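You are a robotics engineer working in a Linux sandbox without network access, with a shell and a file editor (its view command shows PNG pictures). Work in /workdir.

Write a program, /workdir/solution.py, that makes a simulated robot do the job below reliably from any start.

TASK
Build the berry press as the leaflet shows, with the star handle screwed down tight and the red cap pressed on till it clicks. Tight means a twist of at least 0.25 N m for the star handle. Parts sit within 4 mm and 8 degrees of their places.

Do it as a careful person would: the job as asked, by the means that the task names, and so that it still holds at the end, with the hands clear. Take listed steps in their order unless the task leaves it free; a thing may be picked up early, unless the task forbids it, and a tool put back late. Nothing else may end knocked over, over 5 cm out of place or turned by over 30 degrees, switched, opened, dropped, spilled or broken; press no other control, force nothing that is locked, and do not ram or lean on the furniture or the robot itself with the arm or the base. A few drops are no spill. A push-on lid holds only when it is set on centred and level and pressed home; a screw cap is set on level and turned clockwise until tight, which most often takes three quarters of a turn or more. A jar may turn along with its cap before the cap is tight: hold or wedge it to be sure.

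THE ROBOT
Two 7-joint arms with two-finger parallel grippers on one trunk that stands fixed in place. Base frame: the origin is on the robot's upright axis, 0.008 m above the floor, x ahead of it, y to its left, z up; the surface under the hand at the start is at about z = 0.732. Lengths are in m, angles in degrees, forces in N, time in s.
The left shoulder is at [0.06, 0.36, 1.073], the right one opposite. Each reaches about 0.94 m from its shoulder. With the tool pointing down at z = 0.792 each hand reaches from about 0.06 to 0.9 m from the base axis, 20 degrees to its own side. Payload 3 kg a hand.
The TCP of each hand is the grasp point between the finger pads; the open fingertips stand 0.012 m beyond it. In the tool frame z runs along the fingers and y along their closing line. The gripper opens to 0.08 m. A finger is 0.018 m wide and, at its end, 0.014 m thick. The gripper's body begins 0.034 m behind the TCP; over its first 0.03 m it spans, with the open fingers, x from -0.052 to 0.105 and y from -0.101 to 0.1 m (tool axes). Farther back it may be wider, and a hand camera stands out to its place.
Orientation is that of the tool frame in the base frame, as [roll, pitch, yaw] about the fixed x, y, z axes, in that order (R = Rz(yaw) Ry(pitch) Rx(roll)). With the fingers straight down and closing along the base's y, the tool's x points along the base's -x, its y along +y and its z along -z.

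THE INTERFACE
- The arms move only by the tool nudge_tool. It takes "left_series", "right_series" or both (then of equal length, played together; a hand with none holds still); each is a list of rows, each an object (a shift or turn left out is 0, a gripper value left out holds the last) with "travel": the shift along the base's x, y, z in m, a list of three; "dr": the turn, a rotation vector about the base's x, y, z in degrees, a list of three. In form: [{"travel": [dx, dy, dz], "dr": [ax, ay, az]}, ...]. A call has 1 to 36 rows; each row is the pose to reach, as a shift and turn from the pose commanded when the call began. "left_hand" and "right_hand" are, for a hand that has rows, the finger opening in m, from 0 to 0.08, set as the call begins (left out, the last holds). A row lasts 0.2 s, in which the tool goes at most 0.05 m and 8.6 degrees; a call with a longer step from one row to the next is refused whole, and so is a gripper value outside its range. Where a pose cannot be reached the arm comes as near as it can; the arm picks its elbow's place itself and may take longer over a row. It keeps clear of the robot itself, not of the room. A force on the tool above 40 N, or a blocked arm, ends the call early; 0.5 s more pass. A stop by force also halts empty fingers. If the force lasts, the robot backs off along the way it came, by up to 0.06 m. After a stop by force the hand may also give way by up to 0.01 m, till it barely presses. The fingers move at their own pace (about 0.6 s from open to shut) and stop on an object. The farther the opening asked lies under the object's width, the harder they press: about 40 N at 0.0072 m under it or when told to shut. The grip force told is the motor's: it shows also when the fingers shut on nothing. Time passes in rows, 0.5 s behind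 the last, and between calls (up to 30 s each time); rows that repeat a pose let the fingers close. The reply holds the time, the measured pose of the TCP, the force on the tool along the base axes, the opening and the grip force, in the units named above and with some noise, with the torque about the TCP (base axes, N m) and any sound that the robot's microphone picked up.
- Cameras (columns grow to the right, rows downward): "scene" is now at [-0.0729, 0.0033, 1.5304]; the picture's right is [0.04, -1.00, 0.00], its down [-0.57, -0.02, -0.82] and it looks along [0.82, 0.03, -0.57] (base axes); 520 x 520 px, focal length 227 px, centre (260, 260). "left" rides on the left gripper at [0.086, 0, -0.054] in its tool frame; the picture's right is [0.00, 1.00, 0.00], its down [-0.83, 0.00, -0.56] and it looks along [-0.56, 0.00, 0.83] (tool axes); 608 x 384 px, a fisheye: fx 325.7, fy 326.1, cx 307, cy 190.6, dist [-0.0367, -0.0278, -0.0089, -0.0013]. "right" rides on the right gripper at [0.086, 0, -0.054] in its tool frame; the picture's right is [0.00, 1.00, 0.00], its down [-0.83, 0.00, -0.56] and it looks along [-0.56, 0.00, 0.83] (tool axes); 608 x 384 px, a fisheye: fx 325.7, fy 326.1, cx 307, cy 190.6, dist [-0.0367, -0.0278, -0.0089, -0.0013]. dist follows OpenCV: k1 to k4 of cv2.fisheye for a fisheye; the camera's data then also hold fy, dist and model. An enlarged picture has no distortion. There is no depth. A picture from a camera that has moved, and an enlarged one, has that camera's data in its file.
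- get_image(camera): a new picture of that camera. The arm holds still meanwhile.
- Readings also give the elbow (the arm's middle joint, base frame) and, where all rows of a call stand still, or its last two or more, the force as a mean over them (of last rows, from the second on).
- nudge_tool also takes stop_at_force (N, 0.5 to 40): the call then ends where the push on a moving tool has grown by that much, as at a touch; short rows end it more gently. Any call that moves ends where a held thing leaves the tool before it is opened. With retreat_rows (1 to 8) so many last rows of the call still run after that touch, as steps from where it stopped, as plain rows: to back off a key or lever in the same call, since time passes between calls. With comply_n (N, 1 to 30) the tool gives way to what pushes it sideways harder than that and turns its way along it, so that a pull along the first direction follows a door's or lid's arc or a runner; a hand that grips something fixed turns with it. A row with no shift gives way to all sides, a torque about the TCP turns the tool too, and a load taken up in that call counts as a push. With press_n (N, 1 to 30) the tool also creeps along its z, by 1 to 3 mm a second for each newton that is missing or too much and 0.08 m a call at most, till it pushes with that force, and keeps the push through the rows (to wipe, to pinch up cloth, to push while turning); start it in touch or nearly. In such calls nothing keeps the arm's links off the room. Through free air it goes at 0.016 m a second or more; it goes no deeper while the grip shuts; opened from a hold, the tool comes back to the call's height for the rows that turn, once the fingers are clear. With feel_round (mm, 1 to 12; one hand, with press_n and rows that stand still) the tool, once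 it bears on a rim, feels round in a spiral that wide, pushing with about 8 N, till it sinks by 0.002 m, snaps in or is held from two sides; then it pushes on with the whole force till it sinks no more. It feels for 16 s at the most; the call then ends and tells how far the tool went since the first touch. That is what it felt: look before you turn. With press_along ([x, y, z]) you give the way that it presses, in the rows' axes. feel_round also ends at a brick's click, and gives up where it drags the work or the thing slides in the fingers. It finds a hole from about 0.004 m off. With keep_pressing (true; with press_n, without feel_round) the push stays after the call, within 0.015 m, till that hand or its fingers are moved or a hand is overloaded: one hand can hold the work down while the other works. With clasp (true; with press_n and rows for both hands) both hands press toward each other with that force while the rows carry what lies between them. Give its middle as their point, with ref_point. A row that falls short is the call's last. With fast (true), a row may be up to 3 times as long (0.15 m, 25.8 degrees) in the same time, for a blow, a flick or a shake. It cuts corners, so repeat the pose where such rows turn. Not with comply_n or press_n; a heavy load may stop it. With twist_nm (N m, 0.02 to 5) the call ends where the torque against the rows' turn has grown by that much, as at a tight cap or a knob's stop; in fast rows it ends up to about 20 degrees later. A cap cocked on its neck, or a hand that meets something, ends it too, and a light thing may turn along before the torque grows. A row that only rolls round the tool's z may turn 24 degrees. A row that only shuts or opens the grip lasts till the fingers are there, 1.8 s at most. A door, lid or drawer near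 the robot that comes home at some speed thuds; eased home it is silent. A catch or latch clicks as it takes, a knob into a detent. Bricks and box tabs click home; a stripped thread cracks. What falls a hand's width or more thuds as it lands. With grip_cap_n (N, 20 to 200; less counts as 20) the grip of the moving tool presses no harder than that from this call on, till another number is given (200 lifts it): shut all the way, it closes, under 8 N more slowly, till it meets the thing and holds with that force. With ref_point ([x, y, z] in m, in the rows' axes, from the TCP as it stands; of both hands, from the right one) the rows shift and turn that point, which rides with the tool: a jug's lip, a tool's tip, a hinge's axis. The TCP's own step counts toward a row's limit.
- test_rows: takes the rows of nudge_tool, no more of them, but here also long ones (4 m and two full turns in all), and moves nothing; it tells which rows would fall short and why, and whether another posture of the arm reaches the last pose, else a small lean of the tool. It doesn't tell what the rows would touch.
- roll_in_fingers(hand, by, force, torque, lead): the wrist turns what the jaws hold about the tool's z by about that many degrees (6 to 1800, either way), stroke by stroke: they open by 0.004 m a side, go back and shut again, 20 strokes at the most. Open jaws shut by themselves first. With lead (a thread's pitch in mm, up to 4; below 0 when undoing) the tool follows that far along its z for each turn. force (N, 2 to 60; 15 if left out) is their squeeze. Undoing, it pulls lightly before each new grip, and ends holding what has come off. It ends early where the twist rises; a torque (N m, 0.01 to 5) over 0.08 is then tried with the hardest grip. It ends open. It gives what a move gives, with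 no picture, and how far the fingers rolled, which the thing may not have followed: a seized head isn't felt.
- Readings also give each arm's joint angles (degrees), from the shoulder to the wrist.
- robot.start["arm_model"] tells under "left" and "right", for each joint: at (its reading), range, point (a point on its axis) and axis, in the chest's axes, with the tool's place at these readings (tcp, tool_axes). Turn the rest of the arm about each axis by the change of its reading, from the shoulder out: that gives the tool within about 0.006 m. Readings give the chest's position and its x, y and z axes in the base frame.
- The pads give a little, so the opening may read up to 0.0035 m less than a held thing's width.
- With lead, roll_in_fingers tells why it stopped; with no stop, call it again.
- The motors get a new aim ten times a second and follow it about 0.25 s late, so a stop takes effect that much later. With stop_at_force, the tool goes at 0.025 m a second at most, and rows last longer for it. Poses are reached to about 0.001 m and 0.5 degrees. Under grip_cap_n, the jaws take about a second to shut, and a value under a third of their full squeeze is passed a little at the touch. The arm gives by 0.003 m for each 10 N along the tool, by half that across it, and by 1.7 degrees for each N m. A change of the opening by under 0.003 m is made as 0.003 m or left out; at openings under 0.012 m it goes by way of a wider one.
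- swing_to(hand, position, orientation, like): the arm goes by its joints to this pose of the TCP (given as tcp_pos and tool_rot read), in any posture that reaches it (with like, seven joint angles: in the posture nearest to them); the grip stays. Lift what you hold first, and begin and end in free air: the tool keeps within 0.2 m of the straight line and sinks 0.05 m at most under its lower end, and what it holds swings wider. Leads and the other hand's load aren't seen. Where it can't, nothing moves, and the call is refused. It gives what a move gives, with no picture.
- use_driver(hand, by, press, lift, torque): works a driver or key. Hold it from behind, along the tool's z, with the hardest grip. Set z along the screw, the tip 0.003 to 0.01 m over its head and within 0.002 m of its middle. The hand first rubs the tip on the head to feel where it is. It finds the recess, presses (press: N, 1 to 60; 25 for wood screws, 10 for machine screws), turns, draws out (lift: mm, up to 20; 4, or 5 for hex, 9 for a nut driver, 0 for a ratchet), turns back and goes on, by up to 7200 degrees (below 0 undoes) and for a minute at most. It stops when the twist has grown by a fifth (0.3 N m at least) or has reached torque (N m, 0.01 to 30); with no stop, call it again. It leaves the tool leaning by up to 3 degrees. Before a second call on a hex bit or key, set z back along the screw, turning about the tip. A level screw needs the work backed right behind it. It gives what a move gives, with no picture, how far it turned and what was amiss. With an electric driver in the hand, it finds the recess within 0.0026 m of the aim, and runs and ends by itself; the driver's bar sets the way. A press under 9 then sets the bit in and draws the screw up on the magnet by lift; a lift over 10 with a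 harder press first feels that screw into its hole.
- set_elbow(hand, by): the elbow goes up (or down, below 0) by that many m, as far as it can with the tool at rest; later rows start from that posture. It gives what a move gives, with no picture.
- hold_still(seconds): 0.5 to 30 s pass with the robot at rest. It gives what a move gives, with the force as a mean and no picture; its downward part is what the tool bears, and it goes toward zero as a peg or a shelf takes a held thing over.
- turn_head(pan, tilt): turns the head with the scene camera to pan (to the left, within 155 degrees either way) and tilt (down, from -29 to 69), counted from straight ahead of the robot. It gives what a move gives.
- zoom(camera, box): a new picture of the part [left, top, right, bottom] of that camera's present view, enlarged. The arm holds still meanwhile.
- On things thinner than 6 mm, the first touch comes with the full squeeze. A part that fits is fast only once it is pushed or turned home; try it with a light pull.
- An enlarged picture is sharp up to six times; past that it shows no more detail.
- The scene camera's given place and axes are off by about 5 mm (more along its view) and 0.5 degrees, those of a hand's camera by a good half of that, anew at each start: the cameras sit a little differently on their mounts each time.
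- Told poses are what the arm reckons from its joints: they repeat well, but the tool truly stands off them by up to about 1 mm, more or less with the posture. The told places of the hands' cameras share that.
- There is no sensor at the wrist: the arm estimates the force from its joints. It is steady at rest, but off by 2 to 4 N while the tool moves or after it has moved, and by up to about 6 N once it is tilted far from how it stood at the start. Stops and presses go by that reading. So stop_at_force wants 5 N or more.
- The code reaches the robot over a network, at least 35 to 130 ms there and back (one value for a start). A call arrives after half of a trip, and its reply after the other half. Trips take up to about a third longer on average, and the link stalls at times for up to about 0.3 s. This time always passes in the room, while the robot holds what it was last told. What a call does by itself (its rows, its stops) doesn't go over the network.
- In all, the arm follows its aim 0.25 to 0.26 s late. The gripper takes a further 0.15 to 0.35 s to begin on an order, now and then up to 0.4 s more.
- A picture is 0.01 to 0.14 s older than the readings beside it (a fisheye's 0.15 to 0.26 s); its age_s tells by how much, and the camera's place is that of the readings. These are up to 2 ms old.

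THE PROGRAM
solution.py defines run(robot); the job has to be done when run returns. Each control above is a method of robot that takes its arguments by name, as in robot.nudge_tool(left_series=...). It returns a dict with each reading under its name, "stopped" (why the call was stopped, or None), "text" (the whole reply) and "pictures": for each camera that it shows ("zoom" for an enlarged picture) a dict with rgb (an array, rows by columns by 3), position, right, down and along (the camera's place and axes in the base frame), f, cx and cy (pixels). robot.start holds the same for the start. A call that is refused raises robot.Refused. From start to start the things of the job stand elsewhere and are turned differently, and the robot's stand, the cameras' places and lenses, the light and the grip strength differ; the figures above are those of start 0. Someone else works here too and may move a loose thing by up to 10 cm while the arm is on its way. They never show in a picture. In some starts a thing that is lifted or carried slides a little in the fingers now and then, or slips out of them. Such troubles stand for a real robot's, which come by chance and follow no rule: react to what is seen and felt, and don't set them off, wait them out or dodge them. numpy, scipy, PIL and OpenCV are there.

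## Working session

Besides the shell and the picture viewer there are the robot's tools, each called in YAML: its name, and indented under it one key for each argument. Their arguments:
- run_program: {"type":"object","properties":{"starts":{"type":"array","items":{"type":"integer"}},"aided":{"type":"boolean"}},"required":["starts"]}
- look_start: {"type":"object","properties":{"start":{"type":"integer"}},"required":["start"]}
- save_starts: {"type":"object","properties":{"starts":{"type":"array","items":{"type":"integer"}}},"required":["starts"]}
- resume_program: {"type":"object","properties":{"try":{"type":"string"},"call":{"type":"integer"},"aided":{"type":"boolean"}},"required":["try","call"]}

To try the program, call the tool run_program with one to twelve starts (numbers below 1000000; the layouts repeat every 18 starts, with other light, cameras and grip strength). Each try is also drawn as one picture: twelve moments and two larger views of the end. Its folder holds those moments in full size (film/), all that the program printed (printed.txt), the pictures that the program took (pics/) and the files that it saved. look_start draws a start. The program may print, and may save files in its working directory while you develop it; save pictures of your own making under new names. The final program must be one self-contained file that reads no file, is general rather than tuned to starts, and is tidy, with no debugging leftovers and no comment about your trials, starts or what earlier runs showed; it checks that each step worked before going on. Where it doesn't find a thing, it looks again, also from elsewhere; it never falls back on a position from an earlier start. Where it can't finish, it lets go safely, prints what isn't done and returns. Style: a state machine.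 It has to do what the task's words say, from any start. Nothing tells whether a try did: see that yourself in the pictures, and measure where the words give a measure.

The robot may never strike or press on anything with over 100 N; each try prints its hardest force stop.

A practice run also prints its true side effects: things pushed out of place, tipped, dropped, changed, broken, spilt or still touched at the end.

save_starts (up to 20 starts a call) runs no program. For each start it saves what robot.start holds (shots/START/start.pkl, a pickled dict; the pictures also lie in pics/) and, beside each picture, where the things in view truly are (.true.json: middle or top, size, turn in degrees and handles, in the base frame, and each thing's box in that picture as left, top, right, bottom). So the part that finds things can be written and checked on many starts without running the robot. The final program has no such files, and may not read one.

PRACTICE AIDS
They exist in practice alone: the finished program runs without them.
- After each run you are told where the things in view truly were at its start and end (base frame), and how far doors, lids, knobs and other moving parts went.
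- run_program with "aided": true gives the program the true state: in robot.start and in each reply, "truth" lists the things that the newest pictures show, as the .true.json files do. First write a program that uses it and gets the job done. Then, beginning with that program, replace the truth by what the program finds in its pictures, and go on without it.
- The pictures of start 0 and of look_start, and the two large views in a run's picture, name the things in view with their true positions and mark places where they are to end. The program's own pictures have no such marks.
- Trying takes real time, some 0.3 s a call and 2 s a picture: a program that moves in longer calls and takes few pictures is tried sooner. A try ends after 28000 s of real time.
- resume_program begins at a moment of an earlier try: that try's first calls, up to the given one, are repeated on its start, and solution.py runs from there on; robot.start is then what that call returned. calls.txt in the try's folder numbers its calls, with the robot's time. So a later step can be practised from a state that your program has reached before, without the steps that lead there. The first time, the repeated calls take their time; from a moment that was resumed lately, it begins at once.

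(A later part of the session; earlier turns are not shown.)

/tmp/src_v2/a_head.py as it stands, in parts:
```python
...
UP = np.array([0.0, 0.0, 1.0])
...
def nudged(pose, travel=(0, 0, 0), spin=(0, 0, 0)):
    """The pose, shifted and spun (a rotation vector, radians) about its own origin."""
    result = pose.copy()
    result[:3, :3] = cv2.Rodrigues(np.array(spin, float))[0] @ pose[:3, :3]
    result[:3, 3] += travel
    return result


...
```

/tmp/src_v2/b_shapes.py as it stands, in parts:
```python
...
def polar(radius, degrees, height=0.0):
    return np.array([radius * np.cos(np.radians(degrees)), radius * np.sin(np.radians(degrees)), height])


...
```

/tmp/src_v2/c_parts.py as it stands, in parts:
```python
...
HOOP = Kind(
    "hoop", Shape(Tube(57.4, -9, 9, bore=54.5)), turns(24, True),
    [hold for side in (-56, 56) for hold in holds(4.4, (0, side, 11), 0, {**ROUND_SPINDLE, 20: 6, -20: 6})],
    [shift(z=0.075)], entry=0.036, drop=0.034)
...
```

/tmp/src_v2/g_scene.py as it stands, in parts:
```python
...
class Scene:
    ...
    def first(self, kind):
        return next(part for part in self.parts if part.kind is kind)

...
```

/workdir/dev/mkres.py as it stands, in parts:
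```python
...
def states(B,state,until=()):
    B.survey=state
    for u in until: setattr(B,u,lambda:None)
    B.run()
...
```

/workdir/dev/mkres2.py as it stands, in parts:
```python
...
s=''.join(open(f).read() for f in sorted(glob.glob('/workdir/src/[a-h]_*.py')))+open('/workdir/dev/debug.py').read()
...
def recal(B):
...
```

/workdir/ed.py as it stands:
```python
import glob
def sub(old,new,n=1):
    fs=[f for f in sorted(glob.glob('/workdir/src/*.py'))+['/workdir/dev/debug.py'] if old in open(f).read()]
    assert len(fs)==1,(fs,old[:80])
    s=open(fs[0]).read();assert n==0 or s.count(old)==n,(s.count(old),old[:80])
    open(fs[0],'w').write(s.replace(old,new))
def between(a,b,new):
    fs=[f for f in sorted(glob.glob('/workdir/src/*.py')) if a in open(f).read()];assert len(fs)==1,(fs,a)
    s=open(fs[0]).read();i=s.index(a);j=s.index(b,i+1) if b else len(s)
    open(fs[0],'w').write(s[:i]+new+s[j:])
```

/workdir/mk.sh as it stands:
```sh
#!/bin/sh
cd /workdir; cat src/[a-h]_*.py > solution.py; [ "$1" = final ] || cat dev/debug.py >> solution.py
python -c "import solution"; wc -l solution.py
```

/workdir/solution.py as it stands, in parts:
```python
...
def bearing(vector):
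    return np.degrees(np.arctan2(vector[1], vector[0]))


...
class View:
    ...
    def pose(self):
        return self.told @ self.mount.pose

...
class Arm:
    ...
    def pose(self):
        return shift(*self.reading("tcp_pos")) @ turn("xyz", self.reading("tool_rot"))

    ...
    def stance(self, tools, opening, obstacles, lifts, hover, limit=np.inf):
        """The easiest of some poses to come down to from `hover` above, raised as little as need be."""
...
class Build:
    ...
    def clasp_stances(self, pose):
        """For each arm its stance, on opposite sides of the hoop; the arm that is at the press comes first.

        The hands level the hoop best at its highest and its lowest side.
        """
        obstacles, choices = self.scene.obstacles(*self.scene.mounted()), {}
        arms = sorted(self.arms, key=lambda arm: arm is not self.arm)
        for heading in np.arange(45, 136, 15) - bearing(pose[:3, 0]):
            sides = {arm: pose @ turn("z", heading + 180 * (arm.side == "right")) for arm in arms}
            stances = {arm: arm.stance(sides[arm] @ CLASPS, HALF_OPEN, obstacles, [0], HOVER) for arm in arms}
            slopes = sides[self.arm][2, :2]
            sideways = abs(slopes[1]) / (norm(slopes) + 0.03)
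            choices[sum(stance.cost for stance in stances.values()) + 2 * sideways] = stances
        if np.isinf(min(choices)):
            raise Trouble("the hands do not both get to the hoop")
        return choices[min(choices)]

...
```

```bash
cd /workdir && cat > /tmp/e.py <<'E'
from ed import *
sub('''        The hands level the hoop best at its highest and its lowest side.
''','''        The hands level the hoop best at its highest and its lowest side. After setbacks they keep
        more to its left and right, where the arms are least in each other's way.
''')
sub('''        for heading in np.arange(45, 136, 15) - bearing(pose[:3, 0]):
''','''        for skew in range(-45, 46, 15):
            heading = 90 + skew - bearing(pose[:3, 0])
''')
sub('''            choices[sum(stance.cost for stance in stances.values()) + 2 * sideways] = stances
''','''            crowding = self.setbacks * (skew / 30) ** 2
            choices[sum(stance.cost for stance in stances.values()) + 2 * sideways + crowding] = stances
''')
E
PYTHONPATH=. python /tmp/e.py; ./mk.sh final; diff /tmp/final_v2.py solution.py; ls -t dev /tmp/*.py | head -30; cat dev/mkres.py | sed -n 1,80p
```

```text
1789 solution.py
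1419c1419,1420
<         The hands level the hoop best at its highest and its lowest side.
---
>         The hands level the hoop best at its highest and its lowest side. After setbacks they keep
>         more to its left and right, where the arms are least in each other's way.
1423c1424,1425
<         for heading in np.arange(45, 136, 15) - bearing(pose[:3, 0]):
---
>         for skew in range(-45, 46, 15):
>             heading = 90 + skew - bearing(pose[:3, 0])
1428c1430,1431
<             choices[sum(stance.cost for stance in stances.values()) + 2 * sideways] = stances
---
>             crowding = self.setbacks * (skew / 30) ** 2
>             choices[sum(stance.cost for stance in stances.values()) + 2 * sideways + crowding] = stances
/tmp/e.py
/tmp/final_v2.py
/tmp/s.py
/tmp/lib.py
/tmp/final_v1.py
/tmp/a.py
/tmp/x.py
/tmp/t.py

dev:
hy.py
hp.py
mkres2.py
dry.py
cp.py
ts.py
ss.py
tp.py
last.py
syn.py
sn.py
drops.py
ch2.py
dr.py
ch.py
cal.py
st.py
x1.py
mkres.py
debug.py
"""mkres.py RUN CALL script.py : solution.py = src + debug + state at that call + script (defines go(B))"""
import sys,pickle,glob,base64
run,call,script=sys.argv[1],int(sys.argv[2]),sys.argv[3]
log=[l for l in pickle.load(open(f'/workdir/runs/{run}/log.pkl','rb')) if l['n']<=call]
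st=dict(log[-1]);st['mounts']={l['cam']:l['mount'] for l in log};st.pop('truth');st.pop('pic')
st['mounts']={**log[0].get('mounts',{}),**st['mounts']}
s=''.join(open(f).read() for f in sorted(glob.glob('/workdir/src/[a-h]_*.py')))+open('/workdir/dev/debug.py').read()
s+=f'''
import base64
_S=pickle.loads(base64.b64decode({base64.b64encode(pickle.dumps(st))!r}))
def show(B,tag='',names=('stave','hoop')):
    B.arm.view();o=[]
    for t in sorted(_truth,key=lambda t:(t['name'],bearing(within(B.scene.pan.pose,t['centre'])))):
        if t['name'].split()[-1] in names:
            q=within(B.scene.pan.pose,t['centre'])*1000
            o.append(f"{{bearing(q):.0f}}:{{norm(q[:2]):.1f}}/{{t['tilt']}}" if 'stave' in t['name'] else f"{{t['name'].split()[-1]}} {{bearing(q):.0f}}:{{norm(q[:2]):.1f}} z{{q[2]:.0f}} t{{t['tilt']}} y{{t['yaw']}} |")
    print(_n[0],tag,' '.join(o),'F',B.arm.reading('contact_force'),'w',B.arm.opening)
def run(robot):
    global _B
    robot.start.setdefault('arm_model',None)
    B=_B=Build(robot);S=B.scene;_n[0]={call}
    S.pan.pose=_S['pan'];S.bench.pose=S.rack.pose=_S['bench'];S.mount.pose=_S['mounts']['scene']
    if _S.get('leaflet') is not None: S.bench.shape=Shape(BOARD,TABLE,Block(_S['leaflet']))
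    for a in B.arms:
        a.mount.pose=_S['mounts'][a.side]
        if a.side==_S['cam']: B.arm=a
    for p,q in zip(S.parts,_S['parts']):
        p.pose=q
        if q is not None:
            seat=min(p.kind.seats,key=lambda s:norm(carry(S.pan.pose,s[:3,3])-p.place))
            if norm((carry(S.pan.pose,seat[:3,3])-p.place)[:2])<.012: p.seat,p.mounted,p.done=seat,True,True
    if _S['part'] is not None: B.part=S.parts[_S['part']]
    if _S['load'] is not None:
        B.arm.load=Thing(B.part.shape,_S['load']);B.hold=Hold(inv(_S['load']),B.part.kind.holds[0].width,0)
    B.fallback=B.find
    try: go(B)
    except Exception: print(traceback.format_exc())
    if _log: _log[0]['mounts']=_S['mounts']
    pickle.dump(_log,open('log.pkl','wb'));pickle.dump(_fits,open('fits.pkl','wb'))
    print(' '*2500)
def states(B,state,until=()):
    B.survey=state
    for u in until: setattr(B,u,lambda:None)
    B.run()
'''+open(script).read()
open('/workdir/solution.py','w').write(s)
```

```bash
cd /workdir && cat > /tmp/s.py <<'E'
BOARD_AT=(0.707,-0.125,-96)
def go(B):
    S=B.scene
    recal(B)
    h=S.first(HOOP);h.done=False;B.part=h;B.arm=B.arms[1]
    h.pose=nudged(h.pose,spin=np.radians(1.5)*np.cross(UP,polar(1,140)))
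    cs=B.clasp_stances
    def c2(pose):
        r=cs(pose)
        print('CLASP setbacks',B.setbacks,{a.side:round(bearing(s.tool[:3,3]-pose[:3,3])) for a,s in r.items()})
        return r
    B.clasp_stances=c2
    states(B,B.settle,until=('approach',))
E
python dev/mkres2.py 321 /tmp/s.py
```

```text
(no output)
```

resume_program:
  try: "059_start511"
  call: 321
  aided: true

```text
start 511: the program ran to its end; ended at 676 s after 68 calls; force stops 0; side effects: none; picture: runs/061_start511/film.png
truly, at the start (base frame, m): berry press pan middle [0.703, -0.126, 0.832], turned -96.0 degrees; oak stave middle [0.775, 0.013, 0.792], turned -96.0 degrees; oak stave middle [0.78, 0.064, 0.792], turned -96.0 degrees; oak stave middle [0.786, 0.116, 0.792], turned -96.0 degrees; oak stave middle [0.791, 0.168, 0.792], turned -96.0 degrees; oak stave middle [0.675, 0.023, 0.792], turned -96.0 degrees; oak stave middle [0.681, 0.075, 0.792], turned -96.0 degrees; oak stave middle [0.686, 0.127, 0.792], turned -96.0 degrees; oak stave middle [0.692, 0.178, 0.792], turned -96.0 degrees; basket hoop middle [0.752, -0.345, 0.756], turned -40.0 degrees; pressing plate middle [0.739, -0.493, 0.768], turned -138.0 degrees; spacer block middle [0.619, -0.309, 0.769], turned -61.0 degrees; thrust washer middle [0.563, -0.373, 0.752], turned 103.0 degrees; star handle middle [0.571, -0.487, 0.759], turned 106.0 degrees; spindle cap middle [0.622, 0.256, 0.757], turned -2.0 degrees; press parts board middle [0.71, -0.126, 0.75], turned -96.0 degrees
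truly, at the end (base frame, m): berry press pan middle [0.629, -0.092, 0.832], turned -111.0 degrees; oak stave middle [0.597, -0.08, 0.804], turned 159.0 degrees; oak stave middle [0.659, -0.139, 0.804], turned -66.0 degrees; oak stave middle [0.682, -0.078, 0.804], turned -155.0 degrees; oak stave middle [0.656, -0.053, 0.804], turned -111.0 degrees; oak stave middle [0.683, -0.113, 0.804], turned 159.0 degrees; oak stave middle [0.624, -0.14, 0.804], turned -111.0 degrees; oak stave middle [0.598, -0.116, 0.804], turned -156.0 degrees; oak stave middle [0.621, -0.056, 0.804], turned 114.0 degrees; basket hoop middle [0.64, -0.097, 0.822], turned -15.0 degrees; pressing plate middle [0.737, -0.492, 0.768], turned -138.0 degrees; spacer block middle [0.616, -0.307, 0.769], turned -61.0 degrees; thrust washer middle [0.56, -0.372, 0.752], turned 103.0 degrees; star handle middle [0.569, -0.486, 0.759], turned 106.0 degrees; spindle cap middle [0.619, 0.257, 0.757], turned -2.0 degrees; press parts board middle [0.707, -0.125, 0.75], turned -96.0 degrees
```

```bash
cd /workdir && ./mk.sh final; grep -v ' fit ' runs/061_start511/printed.txt | cut -c1-220 | head -50
```

```text
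1789 solution.py
    583.7 # 334 set_elbow [] [0.6398, 0.0133, 0.9398] [-0.7, 0.1, 0.3] 0.0796
    625.9 # 357 set_elbow [] [0.4196, 0.4993, 1.0693] [-1.1, -1.1, 0.6] 0.0796
cal 0.771781855702183
630.4 # 371 SETTLE hoop r [ 32 -43 -47 146 -33  70   6] w 0.0797 cpu 8 
CLASP setbacks 0 {'right': -45, 'left': 135}
    638.1 # 372 set_elbow [] [0.4193, -0.4999, 1.0703] [2.5, 0.2, 0.1] 0.0797
      misfit [0.9 0.7 0.5] hoop d1@5 z75 t0 | 0 0 -0 -0 0 -2 1 0
                                                                                                                                                                                                                            
```

```bash
cd /workdir && sed -i '/recal(B)/d' /tmp/s.py && python dev/mkres2.py 321 /tmp/s.py
```

```text
(no output)
```

resume_program:
  try: "059_start511"
  call: 321
  aided: true

```text
start 511: the program ran to its end; ended at 636 s after 34 calls; force stops 0; side effects: none; picture: runs/062_start511/film.png
truly, at the start (base frame, m): berry press pan middle [0.703, -0.126, 0.832], turned -96.0 degrees; oak stave middle [0.775, 0.013, 0.792], turned -96.0 degrees; oak stave middle [0.78, 0.064, 0.792], turned -96.0 degrees; oak stave middle [0.786, 0.116, 0.792], turned -96.0 degrees; oak stave middle [0.791, 0.168, 0.792], turned -96.0 degrees; oak stave middle [0.675, 0.023, 0.792], turned -96.0 degrees; oak stave middle [0.681, 0.075, 0.792], turned -96.0 degrees; oak stave middle [0.686, 0.127, 0.792], turned -96.0 degrees; oak stave middle [0.692, 0.178, 0.792], turned -96.0 degrees; basket hoop middle [0.752, -0.345, 0.756], turned -40.0 degrees; pressing plate middle [0.739, -0.493, 0.768], turned -138.0 degrees; spacer block middle [0.619, -0.309, 0.769], turned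 -61.0 degrees; thrust washer middle [0.563, -0.373, 0.752], turned 103.0 degrees; star handle middle [0.571, -0.487, 0.759], turned 106.0 degrees; spindle cap middle [0.622, 0.256, 0.757], turned -2.0 degrees; press parts board middle [0.71, -0.126, 0.75], turned -96.0 degrees
truly, at the end (base frame, m): berry press pan middle [0.629, -0.092, 0.832], turned -111.0 degrees; oak stave middle [0.597, -0.08, 0.804], turned 159.0 degrees; oak stave middle [0.659, -0.139, 0.804], turned -66.0 degrees; oak stave middle [0.68, -0.077, 0.804], turned -155.0 degrees; oak stave middle [0.656, -0.053, 0.804], turned -110.0 degrees; oak stave middle [0.683, -0.112, 0.804], turned 160.0 degrees; oak stave middle [0.624, -0.14, 0.804], turned -111.0 degrees; oak stave middle [0.598, -0.116, 0.804], turned -156.0 degrees; oak stave middle [0.621, -0.055, 0.804], turned 114.0 degrees; basket hoop middle [0.639, -0.097, 0.824], turned -12.0 degrees; pressing plate middle [0.737, -0.492, 0.768], turned -138.0 degrees; spacer block middle [0.616, -0.307, 0.769], turned -61.0 degrees; thrust washer middle [0.56, -0.372, 0.752], turned 103.0 degrees; star handle middle [0.569, -0.486, 0.759], turned 106.0 degrees; spindle cap middle [0.619, 0.257, 0.757], turned -2.0 degrees; press parts board middle [0.707, -0.125, 0.75], turned -96.0 degrees
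```

```bash
cd /workdir && ./mk.sh final; grep -v ' fit ' runs/062_start511/printed.txt | cut -c1-220 | head -50
```

```text
1789 solution.py
563.5 # 321 SETTLE hoop r [ 44  24 -30 117  57  35 -88] w 0.0797 cpu 1 
CLASP setbacks 0 {'right': -45, 'left': 135}
      misfit [ 4.3 -1.1  1.4] hoop d1@321 z76 t2 | 0 0 -0 -3 0 -2 1 0
CLASP setbacks 0 {'right': -90, 'left': 90}
      misfit [ 1.3 -0.8  1.7] hoop d1@321 z77 t2 | 0 0 -0 -2 0 -1 0 0
                                                                                                                                                                                                                            
```

```bash
cd /workdir && sed -i 's/np.radians(1.5)\*np.cross(UP,polar(1,140))/np.radians(2.9)*np.cross(UP,polar(1,137))/' /tmp/s.py && sed -i "s/{a.side:round(bearing(s.tool\[:3,3\]-pose\[:3,3\]))/{a.side:(round(bearing(s.tool[:3,3]-pose[:3,3])),round(angle(s.tool[:3,2],-UP),1))/" /tmp/s.py && cat /tmp/s.py && python dev/mkres2.py 321 /tmp/s.py
```

```text
BOARD_AT=(0.707,-0.125,-96)
def go(B):
    S=B.scene
    h=S.first(HOOP);h.done=False;B.part=h;B.arm=B.arms[1]
    h.pose=nudged(h.pose,spin=np.radians(2.9)*np.cross(UP,polar(1,137)))
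    cs=B.clasp_stances
    def c2(pose):
        r=cs(pose)
        print('CLASP setbacks',B.setbacks,{a.side:(round(bearing(s.tool[:3,3]-pose[:3,3])),round(angle(s.tool[:3,2],-UP),1)) for a,s in r.items()})
        return r
    B.clasp_stances=c2
    states(B,B.settle,until=('approach',))
```

resume_program:
  try: "059_start511"
  call: 321
  aided: true

```text
start 511: the program ran to its end; ended at 599 s after 17 calls; force stops 0; side effects: none; picture: runs/063_start511/film.png
truly, at the start (base frame, m): berry press pan middle [0.703, -0.126, 0.832], turned -96.0 degrees; oak stave middle [0.775, 0.013, 0.792], turned -96.0 degrees; oak stave middle [0.78, 0.064, 0.792], turned -96.0 degrees; oak stave middle [0.786, 0.116, 0.792], turned -96.0 degrees; oak stave middle [0.791, 0.168, 0.792], turned -96.0 degrees; oak stave middle [0.675, 0.023, 0.792], turned -96.0 degrees; oak stave middle [0.681, 0.075, 0.792], turned -96.0 degrees; oak stave middle [0.686, 0.127, 0.792], turned -96.0 degrees; oak stave middle [0.692, 0.178, 0.792], turned -96.0 degrees; basket hoop middle [0.752, -0.345, 0.756], turned -40.0 degrees; pressing plate middle [0.739, -0.493, 0.768], turned -138.0 degrees; spacer block middle [0.619, -0.309, 0.769], turned -61.0 degrees; thrust washer middle [0.563, -0.373, 0.752], turned 103.0 degrees; star handle middle [0.571, -0.487, 0.759], turned 106.0 degrees; spindle cap middle [0.622, 0.256, 0.757], turned -2.0 degrees; press parts board middle [0.71, -0.126, 0.75], turned -96.0 degrees
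truly, at the end (base frame, m): berry press pan middle [0.629, -0.092, 0.832], turned -111.0 degrees; oak stave middle [0.597, -0.08, 0.804], turned 159.0 degrees; oak stave middle [0.659, -0.139, 0.804], turned -66.0 degrees; oak stave middle [0.682, -0.078, 0.804], turned -155.0 degrees; oak stave middle [0.656, -0.053, 0.804], turned -111.0 degrees; oak stave middle [0.683, -0.112, 0.804], turned 159.0 degrees; oak stave middle [0.624, -0.14, 0.804], turned -111.0 degrees; oak stave middle [0.598, -0.116, 0.804], turned -156.0 degrees; oak stave middle [0.621, -0.056, 0.804], turned 114.0 degrees; basket hoop middle [0.639, -0.096, 0.824], turned -15.0 degrees; pressing plate middle [0.737, -0.492, 0.768], turned -138.0 degrees; spacer block middle [0.616, -0.307, 0.769], turned -61.0 degrees; thrust washer middle [0.56, -0.372, 0.752], turned 103.0 degrees; star handle middle [0.569, -0.486, 0.759], turned 106.0 degrees; spindle cap middle [0.619, 0.257, 0.757], turned -2.0 degrees; press parts board middle [0.707, -0.125, 0.75], turned -96.0 degrees
```

```bash
cd /workdir && ./mk.sh final; grep -v ' fit ' runs/063_start511/printed.txt | cut -c1-220 | head -50
```

```text
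1789 solution.py
563.5 # 321 SETTLE hoop r [ 44  24 -30 117  57  35 -88] w 0.0797 cpu 1 
CLASP setbacks 0 {'right': (-45, np.float64(23.1)), 'left': (135, np.float64(28.9))}
      misfit [ 1.4 -0.1  2.1] hoop d1@277 z77 t2 | 0 0 -1 -0 0 -2 1 0
                                                                                                                                                                                                                            
```

```bash
cd /workdir && ./mk.sh final && awk 'length>120' solution.py; grep -n -E 'pickle|truth|open\(|development' solution.py; tail -3 solution.py; cp solution.py /tmp/final_v3.py
```

```text
1789 solution.py

def run(robot):
    Build(robot).run()
```

run_program:
  starts: [511,514,515,516,517,518,519,520,521,522,523,529]
  aided: false

```text
start 511: the program ran to its end; ended at 544 s after 318 calls; force stops 1, the hardest at 44 N; side effects: none; picture: runs/064_start511/film.png
truly, at the start (base frame, m): berry press pan middle [0.703, -0.126, 0.832], turned -96.0 degrees; oak stave middle [0.775, 0.013, 0.792], turned -96.0 degrees; oak stave middle [0.78, 0.064, 0.792], turned -96.0 degrees; oak stave middle [0.786, 0.116, 0.792], turned -96.0 degrees; oak stave middle [0.791, 0.168, 0.792], turned -96.0 degrees; oak stave middle [0.675, 0.023, 0.792], turned -96.0 degrees; oak stave middle [0.681, 0.075, 0.792], turned -96.0 degrees; oak stave middle [0.686, 0.127, 0.792], turned -96.0 degrees; oak stave middle [0.692, 0.178, 0.792], turned -96.0 degrees; basket hoop middle [0.752, -0.345, 0.756], turned -40.0 degrees; pressing plate middle [0.739, -0.493, 0.768], turned -138.0 degrees; spacer block middle [0.619, -0.309, 0.769], turned -61.0 degrees; thrust washer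 middle [0.563, -0.373, 0.752], turned 103.0 degrees; star handle middle [0.571, -0.487, 0.759], turned 106.0 degrees; spindle cap middle [0.622, 0.256, 0.757], turned -2.0 degrees; press parts board middle [0.71, -0.126, 0.75], turned -96.0 degrees
truly, at the end (base frame, m): berry press pan middle [0.634, -0.092, 0.832], turned -141.0 degrees; oak stave middle [0.774, 0.014, 0.792], turned -96.0 degrees; oak stave middle [0.596, -0.096, 0.804], turned -6.0 degrees; oak stave middle [0.784, 0.118, 0.792], turned -96.0 degrees; oak stave middle [0.79, 0.169, 0.792], turned -96.0 degrees; oak stave middle [0.674, 0.025, 0.792], turned -96.0 degrees; oak stave middle [0.636, -0.147, 0.804], turned -96.0 degrees; oak stave middle [0.628, 0.057, 0.752], turned -5.0 degrees; oak stave middle [0.69, 0.18, 0.792], turned -96.0 degrees; basket hoop middle [0.751, -0.343, 0.756], turned -40.0 degrees; pressing plate middle [0.738, -0.492, 0.768], turned -138.0 degrees; spacer block middle [0.618, -0.307, 0.769], turned -61.0 degrees; thrust washer middle [0.562, -0.372, 0.752], turned 103.0 degrees; star handle middle [0.57, -0.486, 0.759], turned 106.0 degrees; spindle cap middle [0.621, 0.257, 0.757], turned -2.0 degrees
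carry: the left hand did not arrive: it fell short
carry: the stave is not to be made out in the fingers
park: the stave needs another grip
carry: the right hand did not arrive: it fell short
park: the stave needs another grip
carry: the right hand did not arrive: it fell short
park: the stave needs another grip
carry: the right hand did not arrive: it fell short
carry: the right hand did not arrive: stopped in row 6 (right hand): the force on the tool passed its limit at 44 N (the readings are from after the stop); the commanded pose is now the measured one
park: the stave needs another grip
carry: the right hand did not arrive: it fell short
carry: the right hand did not arrive: it fell short
park: the stave needs another grip
Not done: stave, stave, stave, stave, stave, stave, hoop, pressing plate, spacer, washer, star handle, red cap

start 514: the program ran to its end; ended at 1162 s after 581 calls; force stops 0; side effects: none; picture: runs/064_start514/film.png
truly, at the start (base frame, m): berry press pan middle [0.733, 0.03, 0.837], turned 3.0 degrees; oak stave middle [0.821, 0.165, 0.797], turned -92.0 degrees; oak stave middle [0.823, 0.217, 0.797], turned -92.0 degrees; oak stave middle [0.825, 0.269, 0.797], turned -92.0 degrees; oak stave middle [0.827, 0.321, 0.797], turned -92.0 degrees; oak stave middle [0.721, 0.168, 0.797], turned -92.0 degrees; oak stave middle [0.723, 0.22, 0.797], turned -92.0 degrees; oak stave middle [0.725, 0.272, 0.797], turned -92.0 degrees; oak stave middle [0.727, 0.324, 0.797], turned -92.0 degrees; basket hoop middle [0.815, -0.16, 0.761], turned -92.0 degrees; pressing plate middle [0.799, -0.337, 0.773], turned 52.0 degrees; spacer block middle [0.66, -0.163, 0.774], turned -15.0 degrees; thrust washer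 middle [0.641, -0.302, 0.757], turned -4.0 degrees; star handle middle [0.629, -0.377, 0.756], turned -157.0 degrees; spindle cap middle [0.623, 0.253, 0.752], turned 87.0 degrees
truly, at the end (base frame, m): berry press pan middle [0.733, 0.03, 0.837], turned 3.0 degrees; oak stave middle [0.735, -0.004, 0.809], turned -86.0 degrees; oak stave middle [0.767, 0.011, 0.809], turned -42.0 degrees; oak stave middle [0.686, 0.039, 0.809], turned -177.0 degrees; oak stave middle [0.778, 0.045, 0.809], turned -177.0 degrees; oak stave middle [0.697, 0.073, 0.809], turned 138.0 degrees; oak stave middle [0.73, 0.088, 0.809], turned -87.0 degrees; oak stave middle [0.701, 0.007, 0.809], turned -132.0 degrees; oak stave middle [0.763, 0.076, 0.809], turned -132.0 degrees; basket hoop middle [0.732, 0.042, 0.827], turned -89.0 degrees; pressing plate middle [0.732, 0.042, 0.803], turned 78.0 degrees; spacer block middle [0.732, 0.041, 0.846], turned -132.0 degrees; thrust washer middle [0.732, 0.041, 0.873], turned 76.0 degrees; star handle middle [0.732, 0.042, 0.89], turned -13.0 degrees; spindle cap middle [0.732, 0.042, 0.92], turned 171.0 degrees
calibrate: the views of the pan do not agree
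approach: the pressing plate is not where it should be
The press is built.

start 515: the program ran to its end; ended at 1187 s after 575 calls; force stops 0; side effects: none; picture: runs/064_start515/film.png
truly, at the start (base frame, m): berry press pan middle [0.687, -0.039, 0.843], turned -174.0 degrees; oak stave middle [0.703, 0.109, 0.803], turned -88.0 degrees; oak stave middle [0.701, 0.161, 0.803], turned -88.0 degrees; oak stave middle [0.699, 0.213, 0.803], turned -88.0 degrees; oak stave middle [0.696, 0.265, 0.803], turned -88.0 degrees; oak stave middle [0.603, 0.105, 0.803], turned -88.0 degrees; oak stave middle [0.601, 0.157, 0.803], turned -88.0 degrees; oak stave middle [0.599, 0.209, 0.803], turned -88.0 degrees; oak stave middle [0.597, 0.261, 0.803], turned -88.0 degrees; basket hoop middle [0.751, -0.221, 0.767], turned 94.0 degrees; pressing plate middle [0.762, -0.429, 0.778], turned 24.0 degrees; spacer block middle [0.574, -0.197, 0.78], turned 99.0 degrees; thrust washer middle [0.528, -0.128, 0.76], turned 124.0 degrees; star handle middle [0.536, -0.441, 0.761], turned 87.0 degrees; spindle cap middle [0.788, 0.239, 0.759], turned 54.0 degrees; press parts board middle [0.658, -0.038, 0.76], turned -88.0 degrees
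truly, at the end (base frame, m): berry press pan middle [0.663, -0.032, 0.843], turned -176.0 degrees; oak stave middle [0.709, -0.04, 0.815], turned -176.0 degrees; oak stave middle [0.629, -0.013, 0.815], turned 138.0 degrees; oak stave middle [0.66, 0.001, 0.815], turned -86.0 degrees; oak stave middle [0.694, -0.009, 0.815], turned -131.0 degrees; oak stave middle [0.617, -0.047, 0.815], turned 4.0 degrees; oak stave middle [0.699, -0.074, 0.815], turned 139.0 degrees; oak stave middle [0.633, -0.079, 0.815], turned 49.0 degrees; oak stave middle [0.667, -0.09, 0.815], turned 94.0 degrees; basket hoop middle [0.664, -0.045, 0.834], turned 99.0 degrees; pressing plate middle [0.664, -0.043, 0.809], turned 59.0 degrees; spacer block middle [0.663, -0.043, 0.852], turned 91.0 degrees; thrust washer middle [0.664, -0.043, 0.879], turned -175.0 degrees; star handle middle [0.663, -0.044, 0.896], turned 168.0 degrees; spindle cap middle [0.663, -0.044, 0.926], turned 51.0 degrees
carry: the left hand did not arrive: it fell short
approach: the washer is not where it should be
approach: the star handle is not where it should be
The press is built.

start 516: the program ran to its end; ended at 1658 s after 716 calls; force stops 0; side effects: none; picture: runs/064_start516/film.png
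truly, at the start (base frame, m): berry press pan middle [0.646, 0.051, 0.831], turned -92.0 degrees; oak stave middle [0.708, 0.195, 0.791], turned -92.0 degrees; oak stave middle [0.71, 0.246, 0.791], turned -92.0 degrees; oak stave middle [0.711, 0.298, 0.791], turned -92.0 degrees; oak stave middle [0.713, 0.35, 0.791], turned -92.0 degrees; oak stave middle [0.608, 0.198, 0.791], turned -92.0 degrees; oak stave middle [0.61, 0.25, 0.791], turned -92.0 degrees; oak stave middle [0.611, 0.302, 0.791], turned -92.0 degrees; oak stave middle [0.613, 0.354, 0.791], turned -92.0 degrees; basket hoop middle [0.703, -0.13, 0.755], turned -92.0 degrees; pressing plate middle [0.672, -0.356, 0.764], turned 67.0 degrees; spacer block middle [0.51, -0.068, 0.765], turned 97.0 degrees; thrust washer middle [0.775, -0.285, 0.749], turned 178.0 degrees; star handle middle [0.546, -0.261, 0.758], turned 133.0 degrees; spindle cap middle [0.662, 0.255, 0.756], turned -72.0 degrees; berry press leaflet middle [0.915, -0.242, 0.869], turned -90.0 degrees
truly, at the end (base frame, m): berry press pan middle [0.647, 0.051, 0.831], turned -92.0 degrees; oak stave middle [0.703, 0.05, 0.803], turned 178.0 degrees; oak stave middle [0.627, 0.085, 0.803], turned 133.0 degrees; oak stave middle [0.66, 0.097, 0.803], turned -92.0 degrees; oak stave middle [0.692, 0.083, 0.803], turned -137.0 degrees; oak stave middle [0.613, 0.052, 0.803], turned 179.0 degrees; oak stave middle [0.69, 0.017, 0.803], turned 133.0 degrees; oak stave middle [0.625, 0.019, 0.803], turned -137.0 degrees; oak stave middle [0.657, 0.004, 0.803], turned 88.0 degrees; basket hoop middle [0.658, 0.051, 0.822], turned -33.0 degrees; pressing plate middle [0.659, 0.051, 0.797], turned 62.0 degrees; spacer block middle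 [0.659, 0.05, 0.84], turned 5.0 degrees; thrust washer middle [0.659, 0.051, 0.867], turned 152.0 degrees; star handle middle [0.659, 0.051, 0.884], turned -106.0 degrees; spindle cap middle [0.659, 0.051, 0.914], turned -67.0 degrees
find: the pressing plate is not to be seen
find: the pressing plate is not to be seen
approach: the washer is not where it should be
approach: the red cap is not where it should be
The press is built.

start 517: the program ran to its end; ended at 1046 s after 504 calls; force stops 0; side effects: none; picture: runs/064_start517/film.png
truly, at the start (base frame, m): berry press pan middle [0.672, -0.031, 0.832], turned -93.0 degrees; oak stave middle [0.737, 0.111, 0.792], turned -93.0 degrees; oak stave middle [0.74, 0.162, 0.792], turned -93.0 degrees; oak stave middle [0.743, 0.214, 0.792], turned -93.0 degrees; oak stave middle [0.745, 0.266, 0.792], turned -93.0 degrees; oak stave middle [0.637, 0.116, 0.792], turned -93.0 degrees; oak stave middle [0.64, 0.168, 0.792], turned -93.0 degrees; oak stave middle [0.643, 0.22, 0.792], turned -93.0 degrees; oak stave middle [0.646, 0.272, 0.792], turned -93.0 degrees; basket hoop middle [0.763, -0.23, 0.756], turned -2.0 degrees; pressing plate middle [0.751, -0.36, 0.768], turned -1.0 degrees; spacer block middle [0.655, -0.272, 0.769], turned -153.0 degrees; thrust washer middle [0.626, -0.424, 0.75], turned -78.0 degrees; star handle middle [0.624, -0.351, 0.759], turned 133.0 degrees; spindle cap middle [0.684, 0.354, 0.757], turned 93.0 degrees; press parts board middle [0.679, -0.031, 0.749], turned -93.0 degrees
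truly, at the end (base frame, m): berry press pan middle [0.672, -0.031, 0.832], turned -93.0 degrees; oak stave middle [0.715, -0.066, 0.804], turned -49.0 degrees; oak stave middle [0.687, 0.014, 0.804], turned -93.0 degrees; oak stave middle [0.65, -0.062, 0.804], turned -138.0 degrees; oak stave middle [0.719, -0.001, 0.804], turned -138.0 degrees; oak stave middle [0.681, -0.078, 0.804], turned 86.0 degrees; oak stave middle [0.653, 0.002, 0.804], turned -48.0 degrees; oak stave middle [0.638, -0.029, 0.804], turned -2.0 degrees; oak stave middle [0.73, -0.035, 0.804], turned -3.0 degrees; basket hoop middle [0.685, -0.03, 0.822], turned -126.0 degrees; pressing plate middle [0.684, -0.032, 0.798], turned -4.0 degrees; spacer block middle [0.683, -0.032, 0.841], turned -157.0 degrees; thrust washer middle [0.684, -0.032, 0.868], turned -6.0 degrees; star handle middle [0.684, -0.032, 0.885], turned -170.0 degrees; spindle cap middle [0.684, -0.032, 0.915], turned 99.0 degrees
pick: the hand met something on its way to the hoop
The press is built.

start 518: the program ran to its end; ended at 1024 s after 487 calls; force stops 0; side effects: none; picture: runs/064_start518/film.png
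truly, at the start (base frame, m): berry press pan middle [0.661, 0.126, 0.831], turned -94.0 degrees; oak stave middle [0.728, 0.267, 0.791], turned -94.0 degrees; oak stave middle [0.732, 0.319, 0.791], turned -94.0 degrees; oak stave middle [0.735, 0.371, 0.791], turned -94.0 degrees; oak stave middle [0.739, 0.423, 0.791], turned -94.0 degrees; oak stave middle [0.628, 0.274, 0.791], turned -94.0 degrees; oak stave middle [0.632, 0.326, 0.791], turned -94.0 degrees; oak stave middle [0.636, 0.378, 0.791], turned -94.0 degrees; oak stave middle [0.639, 0.43, 0.791], turned -94.0 degrees; basket hoop middle [0.711, -0.057, 0.755], turned -94.0 degrees; pressing plate middle [0.692, -0.254, 0.767], turned 137.0 degrees; spacer block middle [0.52, 0.01, 0.765], turned 178.0 degrees; thrust washer middle [0.644, -0.158, 0.751], turned 134.0 degrees; star handle middle [0.548, -0.218, 0.758], turned 27.0 degrees; spindle cap middle [0.806, 0.429, 0.756], turned -5.0 degrees; berry press leaflet middle [0.916, -0.138, 0.87], turned -93.0 degrees
truly, at the end (base frame, m): berry press pan middle [0.661, 0.126, 0.831], turned -94.0 degrees; oak stave middle [0.676, 0.172, 0.803], turned -94.0 degrees; oak stave middle [0.708, 0.156, 0.803], turned -139.0 degrees; oak stave middle [0.643, 0.161, 0.803], turned 131.0 degrees; oak stave middle [0.719, 0.123, 0.803], turned 177.0 degrees; oak stave middle [0.638, 0.095, 0.803], turned 41.0 degrees; oak stave middle [0.67, 0.079, 0.803], turned 86.0 degrees; oak stave middle [0.703, 0.09, 0.803], turned -49.0 degrees; oak stave middle [0.627, 0.128, 0.803], turned 176.0 degrees; basket hoop middle [0.672, 0.124, 0.822], turned -36.0 degrees; pressing plate middle [0.674, 0.125, 0.797], turned -152.0 degrees; spacer block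 middle [0.674, 0.126, 0.84], turned 97.0 degrees; thrust washer middle [0.673, 0.126, 0.867], turned -170.0 degrees; star handle middle [0.673, 0.126, 0.884], turned -172.0 degrees; spindle cap middle [0.673, 0.126, 0.914], turned -10.0 degrees
The press is built.

start 519: the program ran to its end; ended at 1023 s after 490 calls; force stops 0; side effects: none; picture: runs/064_start519/film.png
truly, at the start (base frame, m): berry press pan middle [0.619, 0.06, 0.84], turned -90.0 degrees; oak stave middle [0.716, 0.211, 0.8], turned -83.0 degrees; oak stave middle [0.71, 0.262, 0.8], turned -83.0 degrees; oak stave middle [0.704, 0.314, 0.8], turned -83.0 degrees; oak stave middle [0.698, 0.366, 0.8], turned -83.0 degrees; oak stave middle [0.617, 0.199, 0.8], turned -83.0 degrees; oak stave middle [0.611, 0.251, 0.8], turned -83.0 degrees; oak stave middle [0.604, 0.302, 0.8], turned -83.0 degrees; oak stave middle [0.598, 0.354, 0.8], turned -83.0 degrees; basket hoop middle [0.759, -0.112, 0.764], turned -83.0 degrees; pressing plate middle [0.77, -0.278, 0.776], turned -63.0 degrees; spacer block middle [0.669, -0.349, 0.774], turned 121.0 degrees; thrust washer middle [0.602, -0.184, 0.76], turned 47.0 degrees; star handle middle [0.608, -0.107, 0.767], turned 138.0 degrees; spindle cap middle [0.565, 0.394, 0.765], turned 89.0 degrees; press parts board middle [0.683, 0.061, 0.758], turned -83.0 degrees
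truly, at the end (base frame, m): berry press pan middle [0.619, 0.06, 0.84], turned -90.0 degrees; oak stave middle [0.585, 0.06, 0.812], turned 180.0 degrees; oak stave middle [0.664, 0.092, 0.812], turned -135.0 degrees; oak stave middle [0.598, 0.093, 0.812], turned 135.0 degrees; oak stave middle [0.631, 0.106, 0.812], turned -90.0 degrees; oak stave middle [0.677, 0.059, 0.812], turned -1.0 degrees; oak stave middle [0.599, 0.027, 0.812], turned 45.0 degrees; oak stave middle [0.663, 0.027, 0.812], turned 135.0 degrees; oak stave middle [0.63, 0.013, 0.812], turned 90.0 degrees; basket hoop middle [0.63, 0.06, 0.83], turned -80.0 degrees; pressing plate middle [0.63, 0.06, 0.806], turned -49.0 degrees; spacer block middle [0.631, 0.059, 0.849], turned -165.0 degrees; thrust washer middle [0.632, 0.059, 0.876], turned 46.0 degrees; star handle middle [0.631, 0.06, 0.893], turned 133.0 degrees; spindle cap middle [0.631, 0.06, 0.923], turned 97.0 degrees
The press is built.

start 520: the program ran to its end; ended at 1000 s after 507 calls; force stops 0; side effects: none; picture: runs/064_start520/film.png
truly, at the start (base frame, m): berry press pan middle [0.692, -0.057, 0.832], turned -89.0 degrees; oak stave middle [0.745, 0.089, 0.792], turned -89.0 degrees; oak stave middle [0.744, 0.141, 0.792], turned -89.0 degrees; oak stave middle [0.743, 0.193, 0.792], turned -89.0 degrees; oak stave middle [0.741, 0.245, 0.792], turned -89.0 degrees; oak stave middle [0.645, 0.087, 0.792], turned -89.0 degrees; oak stave middle [0.644, 0.139, 0.792], turned -89.0 degrees; oak stave middle [0.643, 0.191, 0.792], turned -89.0 degrees; oak stave middle [0.641, 0.243, 0.792], turned -89.0 degrees; basket hoop middle [0.763, -0.263, 0.756], turned 124.0 degrees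; pressing plate middle [0.798, -0.45, 0.767], turned 82.0 degrees; spacer block middle [0.587, 0.061, 0.769], turned 4.0 degrees; thrust washer middle [0.569, -0.259, 0.749], turned -72.0 degrees; star handle middle [0.685, -0.462, 0.75], turned 5.0 degrees; spindle cap middle [0.802, 0.205, 0.757], turned -94.0 degrees; press parts board middle [0.699, -0.057, 0.749], turned -89.0 degrees
truly, at the end (base frame, m): berry press pan middle [0.635, -0.069, 0.832], turned -88.0 degrees; oak stave middle [0.693, -0.066, 0.804], turned -178.0 degrees; oak stave middle [0.613, -0.037, 0.804], turned -43.0 degrees; oak stave middle [0.678, -0.034, 0.804], turned -133.0 degrees; oak stave middle [0.645, -0.022, 0.804], turned -87.0 degrees; oak stave middle [0.615, -0.102, 0.804], turned -133.0 degrees; oak stave middle [0.648, -0.115, 0.804], turned 92.0 degrees; oak stave middle [0.6, -0.07, 0.804], turned 2.0 degrees; oak stave middle [0.681, -0.1, 0.804], turned 137.0 degrees; basket hoop middle [0.647, -0.068, 0.822], turned 157.0 degrees; pressing plate middle [0.647, -0.069, 0.798], turned 115.0 degrees; spacer block middle [0.647, -0.068, 0.841], turned -23.0 degrees; thrust washer middle [0.647, -0.069, 0.868], turned 34.0 degrees; star handle middle [0.647, -0.068, 0.885], turned 17.0 degrees; spindle cap middle [0.647, -0.068, 0.915], turned -88.0 degrees
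The press is built.

start 521: the program ran to its end; ended at 407 s after 199 calls; force stops 0; side effects: none; picture: runs/064_start521/film.png
truly, at the start (base frame, m): berry press pan middle [0.658, -0.295, 0.827], turned 77.0 degrees; oak stave middle [0.727, -0.143, 0.787], turned -85.0 degrees; oak stave middle [0.723, -0.091, 0.787], turned -85.0 degrees; oak stave middle [0.718, -0.039, 0.787], turned -85.0 degrees; oak stave middle [0.714, 0.013, 0.787], turned -85.0 degrees; oak stave middle [0.628, -0.151, 0.787], turned -85.0 degrees; oak stave middle [0.623, -0.1, 0.787], turned -85.0 degrees; oak stave middle [0.619, -0.048, 0.787], turned -85.0 degrees; oak stave middle [0.614, 0.004, 0.787], turned -85.0 degrees; basket hoop middle [0.761, -0.466, 0.751], turned -85.0 degrees; pressing plate middle [0.754, -0.589, 0.763], turned -72.0 degrees; spacer block middle [0.588, -0.572, 0.764], turned 101.0 degrees; thrust washer middle [0.708, -0.717, 0.738], turned -171.0 degrees; star handle middle [0.642, -0.645, 0.754], turned -166.0 degrees; spindle cap middle [0.644, 0.049, 0.752], turned -107.0 degrees; press parts board middle [0.69, -0.292, 0.744], turned -85.0 degrees
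truly, at the end (base frame, m): berry press pan middle [0.658, -0.295, 0.827], turned 77.0 degrees; oak stave middle [0.727, -0.143, 0.787], turned -85.0 degrees; oak stave middle [0.723, -0.091, 0.787], turned -85.0 degrees; oak stave middle [0.718, -0.039, 0.787], turned -85.0 degrees; oak stave middle [0.714, 0.013, 0.787], turned -85.0 degrees; oak stave middle [0.628, -0.151, 0.787], turned -85.0 degrees; oak stave middle [0.61, -0.073, 0.756], turned 86.0 degrees; oak stave middle [0.618, -0.045, 0.787], turned -85.0 degrees; oak stave middle [0.614, 0.004, 0.787], turned -85.0 degrees; basket hoop middle [0.761, -0.466, 0.751], turned -85.0 degrees; pressing plate middle [0.754, -0.589, 0.763], turned -72.0 degrees; spacer block middle [0.588, -0.572, 0.764], turned 101.0 degrees; thrust washer middle [0.708, -0.717, 0.738], turned -171.0 degrees; star handle middle [0.642, -0.645, 0.754], turned -166.0 degrees; spindle cap middle [0.644, 0.049, 0.752], turned -107.0 degrees
carry: the left hand did not arrive: stopped in row 5 (left hand): the held thing left the tool; the commanded pose is now the measured one
carry: the right hand did not arrive: stopped in row 5 (right hand): the held thing left the tool; the commanded pose is now the measured one
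carry: the right hand did not arrive: stopped in row 3 (right hand): the held thing left the tool; the commanded pose is now the measured one
carry: the stave is not in the fingers
carry: the stave is not in the fingers
carry: the stave is not in the fingers
park: there is no place to put the stave down
carry: the stave is not in the fingers
carry: the stave is not in the fingers
park: there is no place to put the stave down
there is no place to put the stave down
Not done: stave, stave, stave, stave, stave, stave, stave, stave, hoop, pressing plate, spacer, washer, star handle, red cap

start 522: the program ran to its end; ended at 1452 s after 722 calls; force stops 0; side effects: none; picture: runs/064_start522/film.png
truly, at the start (base frame, m): berry press pan middle [0.654, 0.003, 0.84], turned -84.0 degrees; oak stave middle [0.695, 0.153, 0.8], turned -84.0 degrees; oak stave middle [0.69, 0.205, 0.8], turned -84.0 degrees; oak stave middle [0.685, 0.257, 0.8], turned -84.0 degrees; oak stave middle [0.679, 0.308, 0.8], turned -84.0 degrees; oak stave middle [0.596, 0.143, 0.8], turned -84.0 degrees; oak stave middle [0.591, 0.195, 0.8], turned -84.0 degrees; oak stave middle [0.585, 0.246, 0.8], turned -84.0 degrees; oak stave middle [0.58, 0.298, 0.8], turned -84.0 degrees; basket hoop middle [0.734, -0.169, 0.764], turned -84.0 degrees; pressing plate middle [0.742, -0.358, 0.776], turned -84.0 degrees; spacer block middle [0.625, -0.408, 0.773], turned 82.0 degrees; thrust washer middle [0.616, -0.198, 0.76], turned 47.0 degrees; star handle middle [0.586, -0.315, 0.767], turned 3.0 degrees; spindle cap middle [0.532, 0.273, 0.765], turned -131.0 degrees; press parts board middle [0.661, 0.004, 0.757], turned -84.0 degrees
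truly, at the end (base frame, m): berry press pan middle [0.654, 0.003, 0.84], turned -84.0 degrees; oak stave middle [0.711, 0.009, 0.812], turned -174.0 degrees; oak stave middle [0.695, 0.04, 0.812], turned -128.0 degrees; oak stave middle [0.661, 0.05, 0.812], turned -83.0 degrees; oak stave middle [0.63, 0.033, 0.812], turned -41.0 degrees; oak stave middle [0.62, -0.001, 0.812], turned 6.0 degrees; oak stave middle [0.637, -0.032, 0.812], turned 51.0 degrees; oak stave middle [0.702, -0.024, 0.812], turned -39.0 degrees; oak stave middle [0.657, -0.057, 0.787], turned 87.0 degrees; basket hoop middle [0.666, 0.003, 0.831], turned 90.0 degrees; pressing plate middle [0.666, 0.005, 0.806], turned -49.0 degrees; spacer block middle [0.665, 0.005, 0.849], turned 154.0 degrees; thrust washer middle [0.666, 0.005, 0.876], turned 84.0 degrees; star handle middle [0.666, 0.004, 0.893], turned 79.0 degrees; spindle cap middle [0.666, 0.004, 0.923], turned -134.0 degrees
carry: the stave is not in the fingers
insert: the stave caught on its way down
insert: the stave caught on its way down
park: the stave caught on its way down
park: the stave needs another grip
carry: the left hand did not arrive: stopped in row 6 (left hand): the held thing left the tool; the commanded pose is now the measured one
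carry: the left hand did not arrive: stopped in row 26 (left hand): the held thing left the tool; the commanded pose is now the measured one
inspect: the stave is 0 mm beside and 3 mm above its seat
carry: the right hand did not arrive: stopped in row 6 (right hand): the held thing left the tool; the commanded pose is now the measured one
The press is built.

start 523: the program ran to its end; ended at 1119 s after 562 calls; force stops 0; side effects: none; picture: runs/064_start523/film.png
truly, at the start (base frame, m): berry press pan middle [0.785, 0.143, 0.829], turned -86.0 degrees; oak stave middle [0.831, 0.292, 0.789], turned -86.0 degrees; oak stave middle [0.827, 0.344, 0.789], turned -86.0 degrees; oak stave middle [0.823, 0.396, 0.789], turned -86.0 degrees; oak stave middle [0.819, 0.447, 0.789], turned -86.0 degrees; oak stave middle [0.731, 0.284, 0.789], turned -86.0 degrees; oak stave middle [0.727, 0.336, 0.789], turned -86.0 degrees; oak stave middle [0.723, 0.388, 0.789], turned -86.0 degrees; oak stave middle [0.719, 0.44, 0.789], turned -86.0 degrees; basket hoop middle [0.86, -0.032, 0.753], turned -86.0 degrees; pressing plate middle [0.917, -0.177, 0.765], turned -37.0 degrees; spacer block middle [0.703, -0.007, 0.766], turned 113.0 degrees; thrust washer middle [0.756, -0.134, 0.749], turned 30.0 degrees; star handle middle [0.681, -0.256, 0.748], turned 26.0 degrees; spindle cap middle [0.676, 0.4, 0.754], turned -91.0 degrees
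truly, at the end (base frame, m): berry press pan middle [0.785, 0.143, 0.829], turned -86.0 degrees; oak stave middle [0.8, 0.099, 0.801], turned -86.0 degrees; oak stave middle [0.843, 0.147, 0.801], turned -176.0 degrees; oak stave middle [0.751, 0.141, 0.801], turned -175.0 degrees; oak stave middle [0.762, 0.174, 0.801], turned 139.0 degrees; oak stave middle [0.794, 0.19, 0.801], turned -86.0 degrees; oak stave middle [0.767, 0.109, 0.801], turned -131.0 degrees; oak stave middle [0.827, 0.179, 0.801], turned -131.0 degrees; oak stave middle [0.832, 0.114, 0.801], turned -41.0 degrees; basket hoop middle [0.797, 0.144, 0.819], turned -113.0 degrees; pressing plate middle [0.797, 0.144, 0.795], turned -18.0 degrees; spacer block middle [0.797, 0.144, 0.838], turned 115.0 degrees; thrust washer middle [0.796, 0.144, 0.865], turned 97.0 degrees; star handle middle [0.797, 0.144, 0.882], turned -42.0 degrees; spindle cap middle [0.797, 0.144, 0.912], turned -94.0 degrees
inspect: the stave is not where it should be
park: the stave needs another grip
The press is built.

start 529: the program ran to its end; ended at 1039 s after 489 calls; force stops 0; side effects: none; picture: runs/064_start529/film.png
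truly, at the start (base frame, m): berry press pan middle [0.774, 0.068, 0.839], turned -96.0 degrees; oak stave middle [0.845, 0.207, 0.799], turned -96.0 degrees; oak stave middle [0.851, 0.258, 0.799], turned -96.0 degrees; oak stave middle [0.856, 0.31, 0.799], turned -96.0 degrees; oak stave middle [0.861, 0.362, 0.799], turned -96.0 degrees; oak stave middle [0.746, 0.217, 0.799], turned -96.0 degrees; oak stave middle [0.751, 0.269, 0.799], turned -96.0 degrees; oak stave middle [0.757, 0.32, 0.799], turned -96.0 degrees; oak stave middle [0.762, 0.372, 0.799], turned -96.0 degrees; basket hoop middle [0.822, -0.151, 0.763], turned -40.0 degrees; pressing plate middle [0.81, -0.3, 0.775], turned -138.0 degrees; spacer block middle [0.689, -0.115, 0.776], turned -61.0 degrees; thrust washer middle [0.633, -0.18, 0.759], turned 103.0 degrees; star handle middle [0.642, -0.293, 0.766], turned 106.0 degrees; spindle cap middle [0.693, 0.45, 0.764], turned -2.0 degrees
truly, at the end (base frame, m): berry press pan middle [0.734, 0.085, 0.839], turned -99.0 degrees; oak stave middle [0.738, 0.038, 0.811], turned -99.0 degrees; oak stave middle [0.772, 0.047, 0.811], turned -54.0 degrees; oak stave middle [0.792, 0.075, 0.811], turned 171.0 degrees; oak stave middle [0.753, 0.129, 0.811], turned -99.0 degrees; oak stave middle [0.701, 0.091, 0.811], turned 171.0 degrees; oak stave middle [0.719, 0.121, 0.811], turned 125.0 degrees; oak stave middle [0.784, 0.11, 0.811], turned -144.0 degrees; oak stave middle [0.709, 0.056, 0.811], turned -144.0 degrees; basket hoop middle [0.746, 0.083, 0.829], turned -46.0 degrees; pressing plate middle [0.746, 0.084, 0.805], turned -102.0 degrees; spacer block middle [0.746, 0.083, 0.848], turned 34.0 degrees; thrust washer middle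 [0.746, 0.083, 0.875], turned -174.0 degrees; star handle middle [0.746, 0.083, 0.892], turned -117.0 degrees; spindle cap middle [0.746, 0.083, 0.922], turned -8.0 degrees
The press is built.
```

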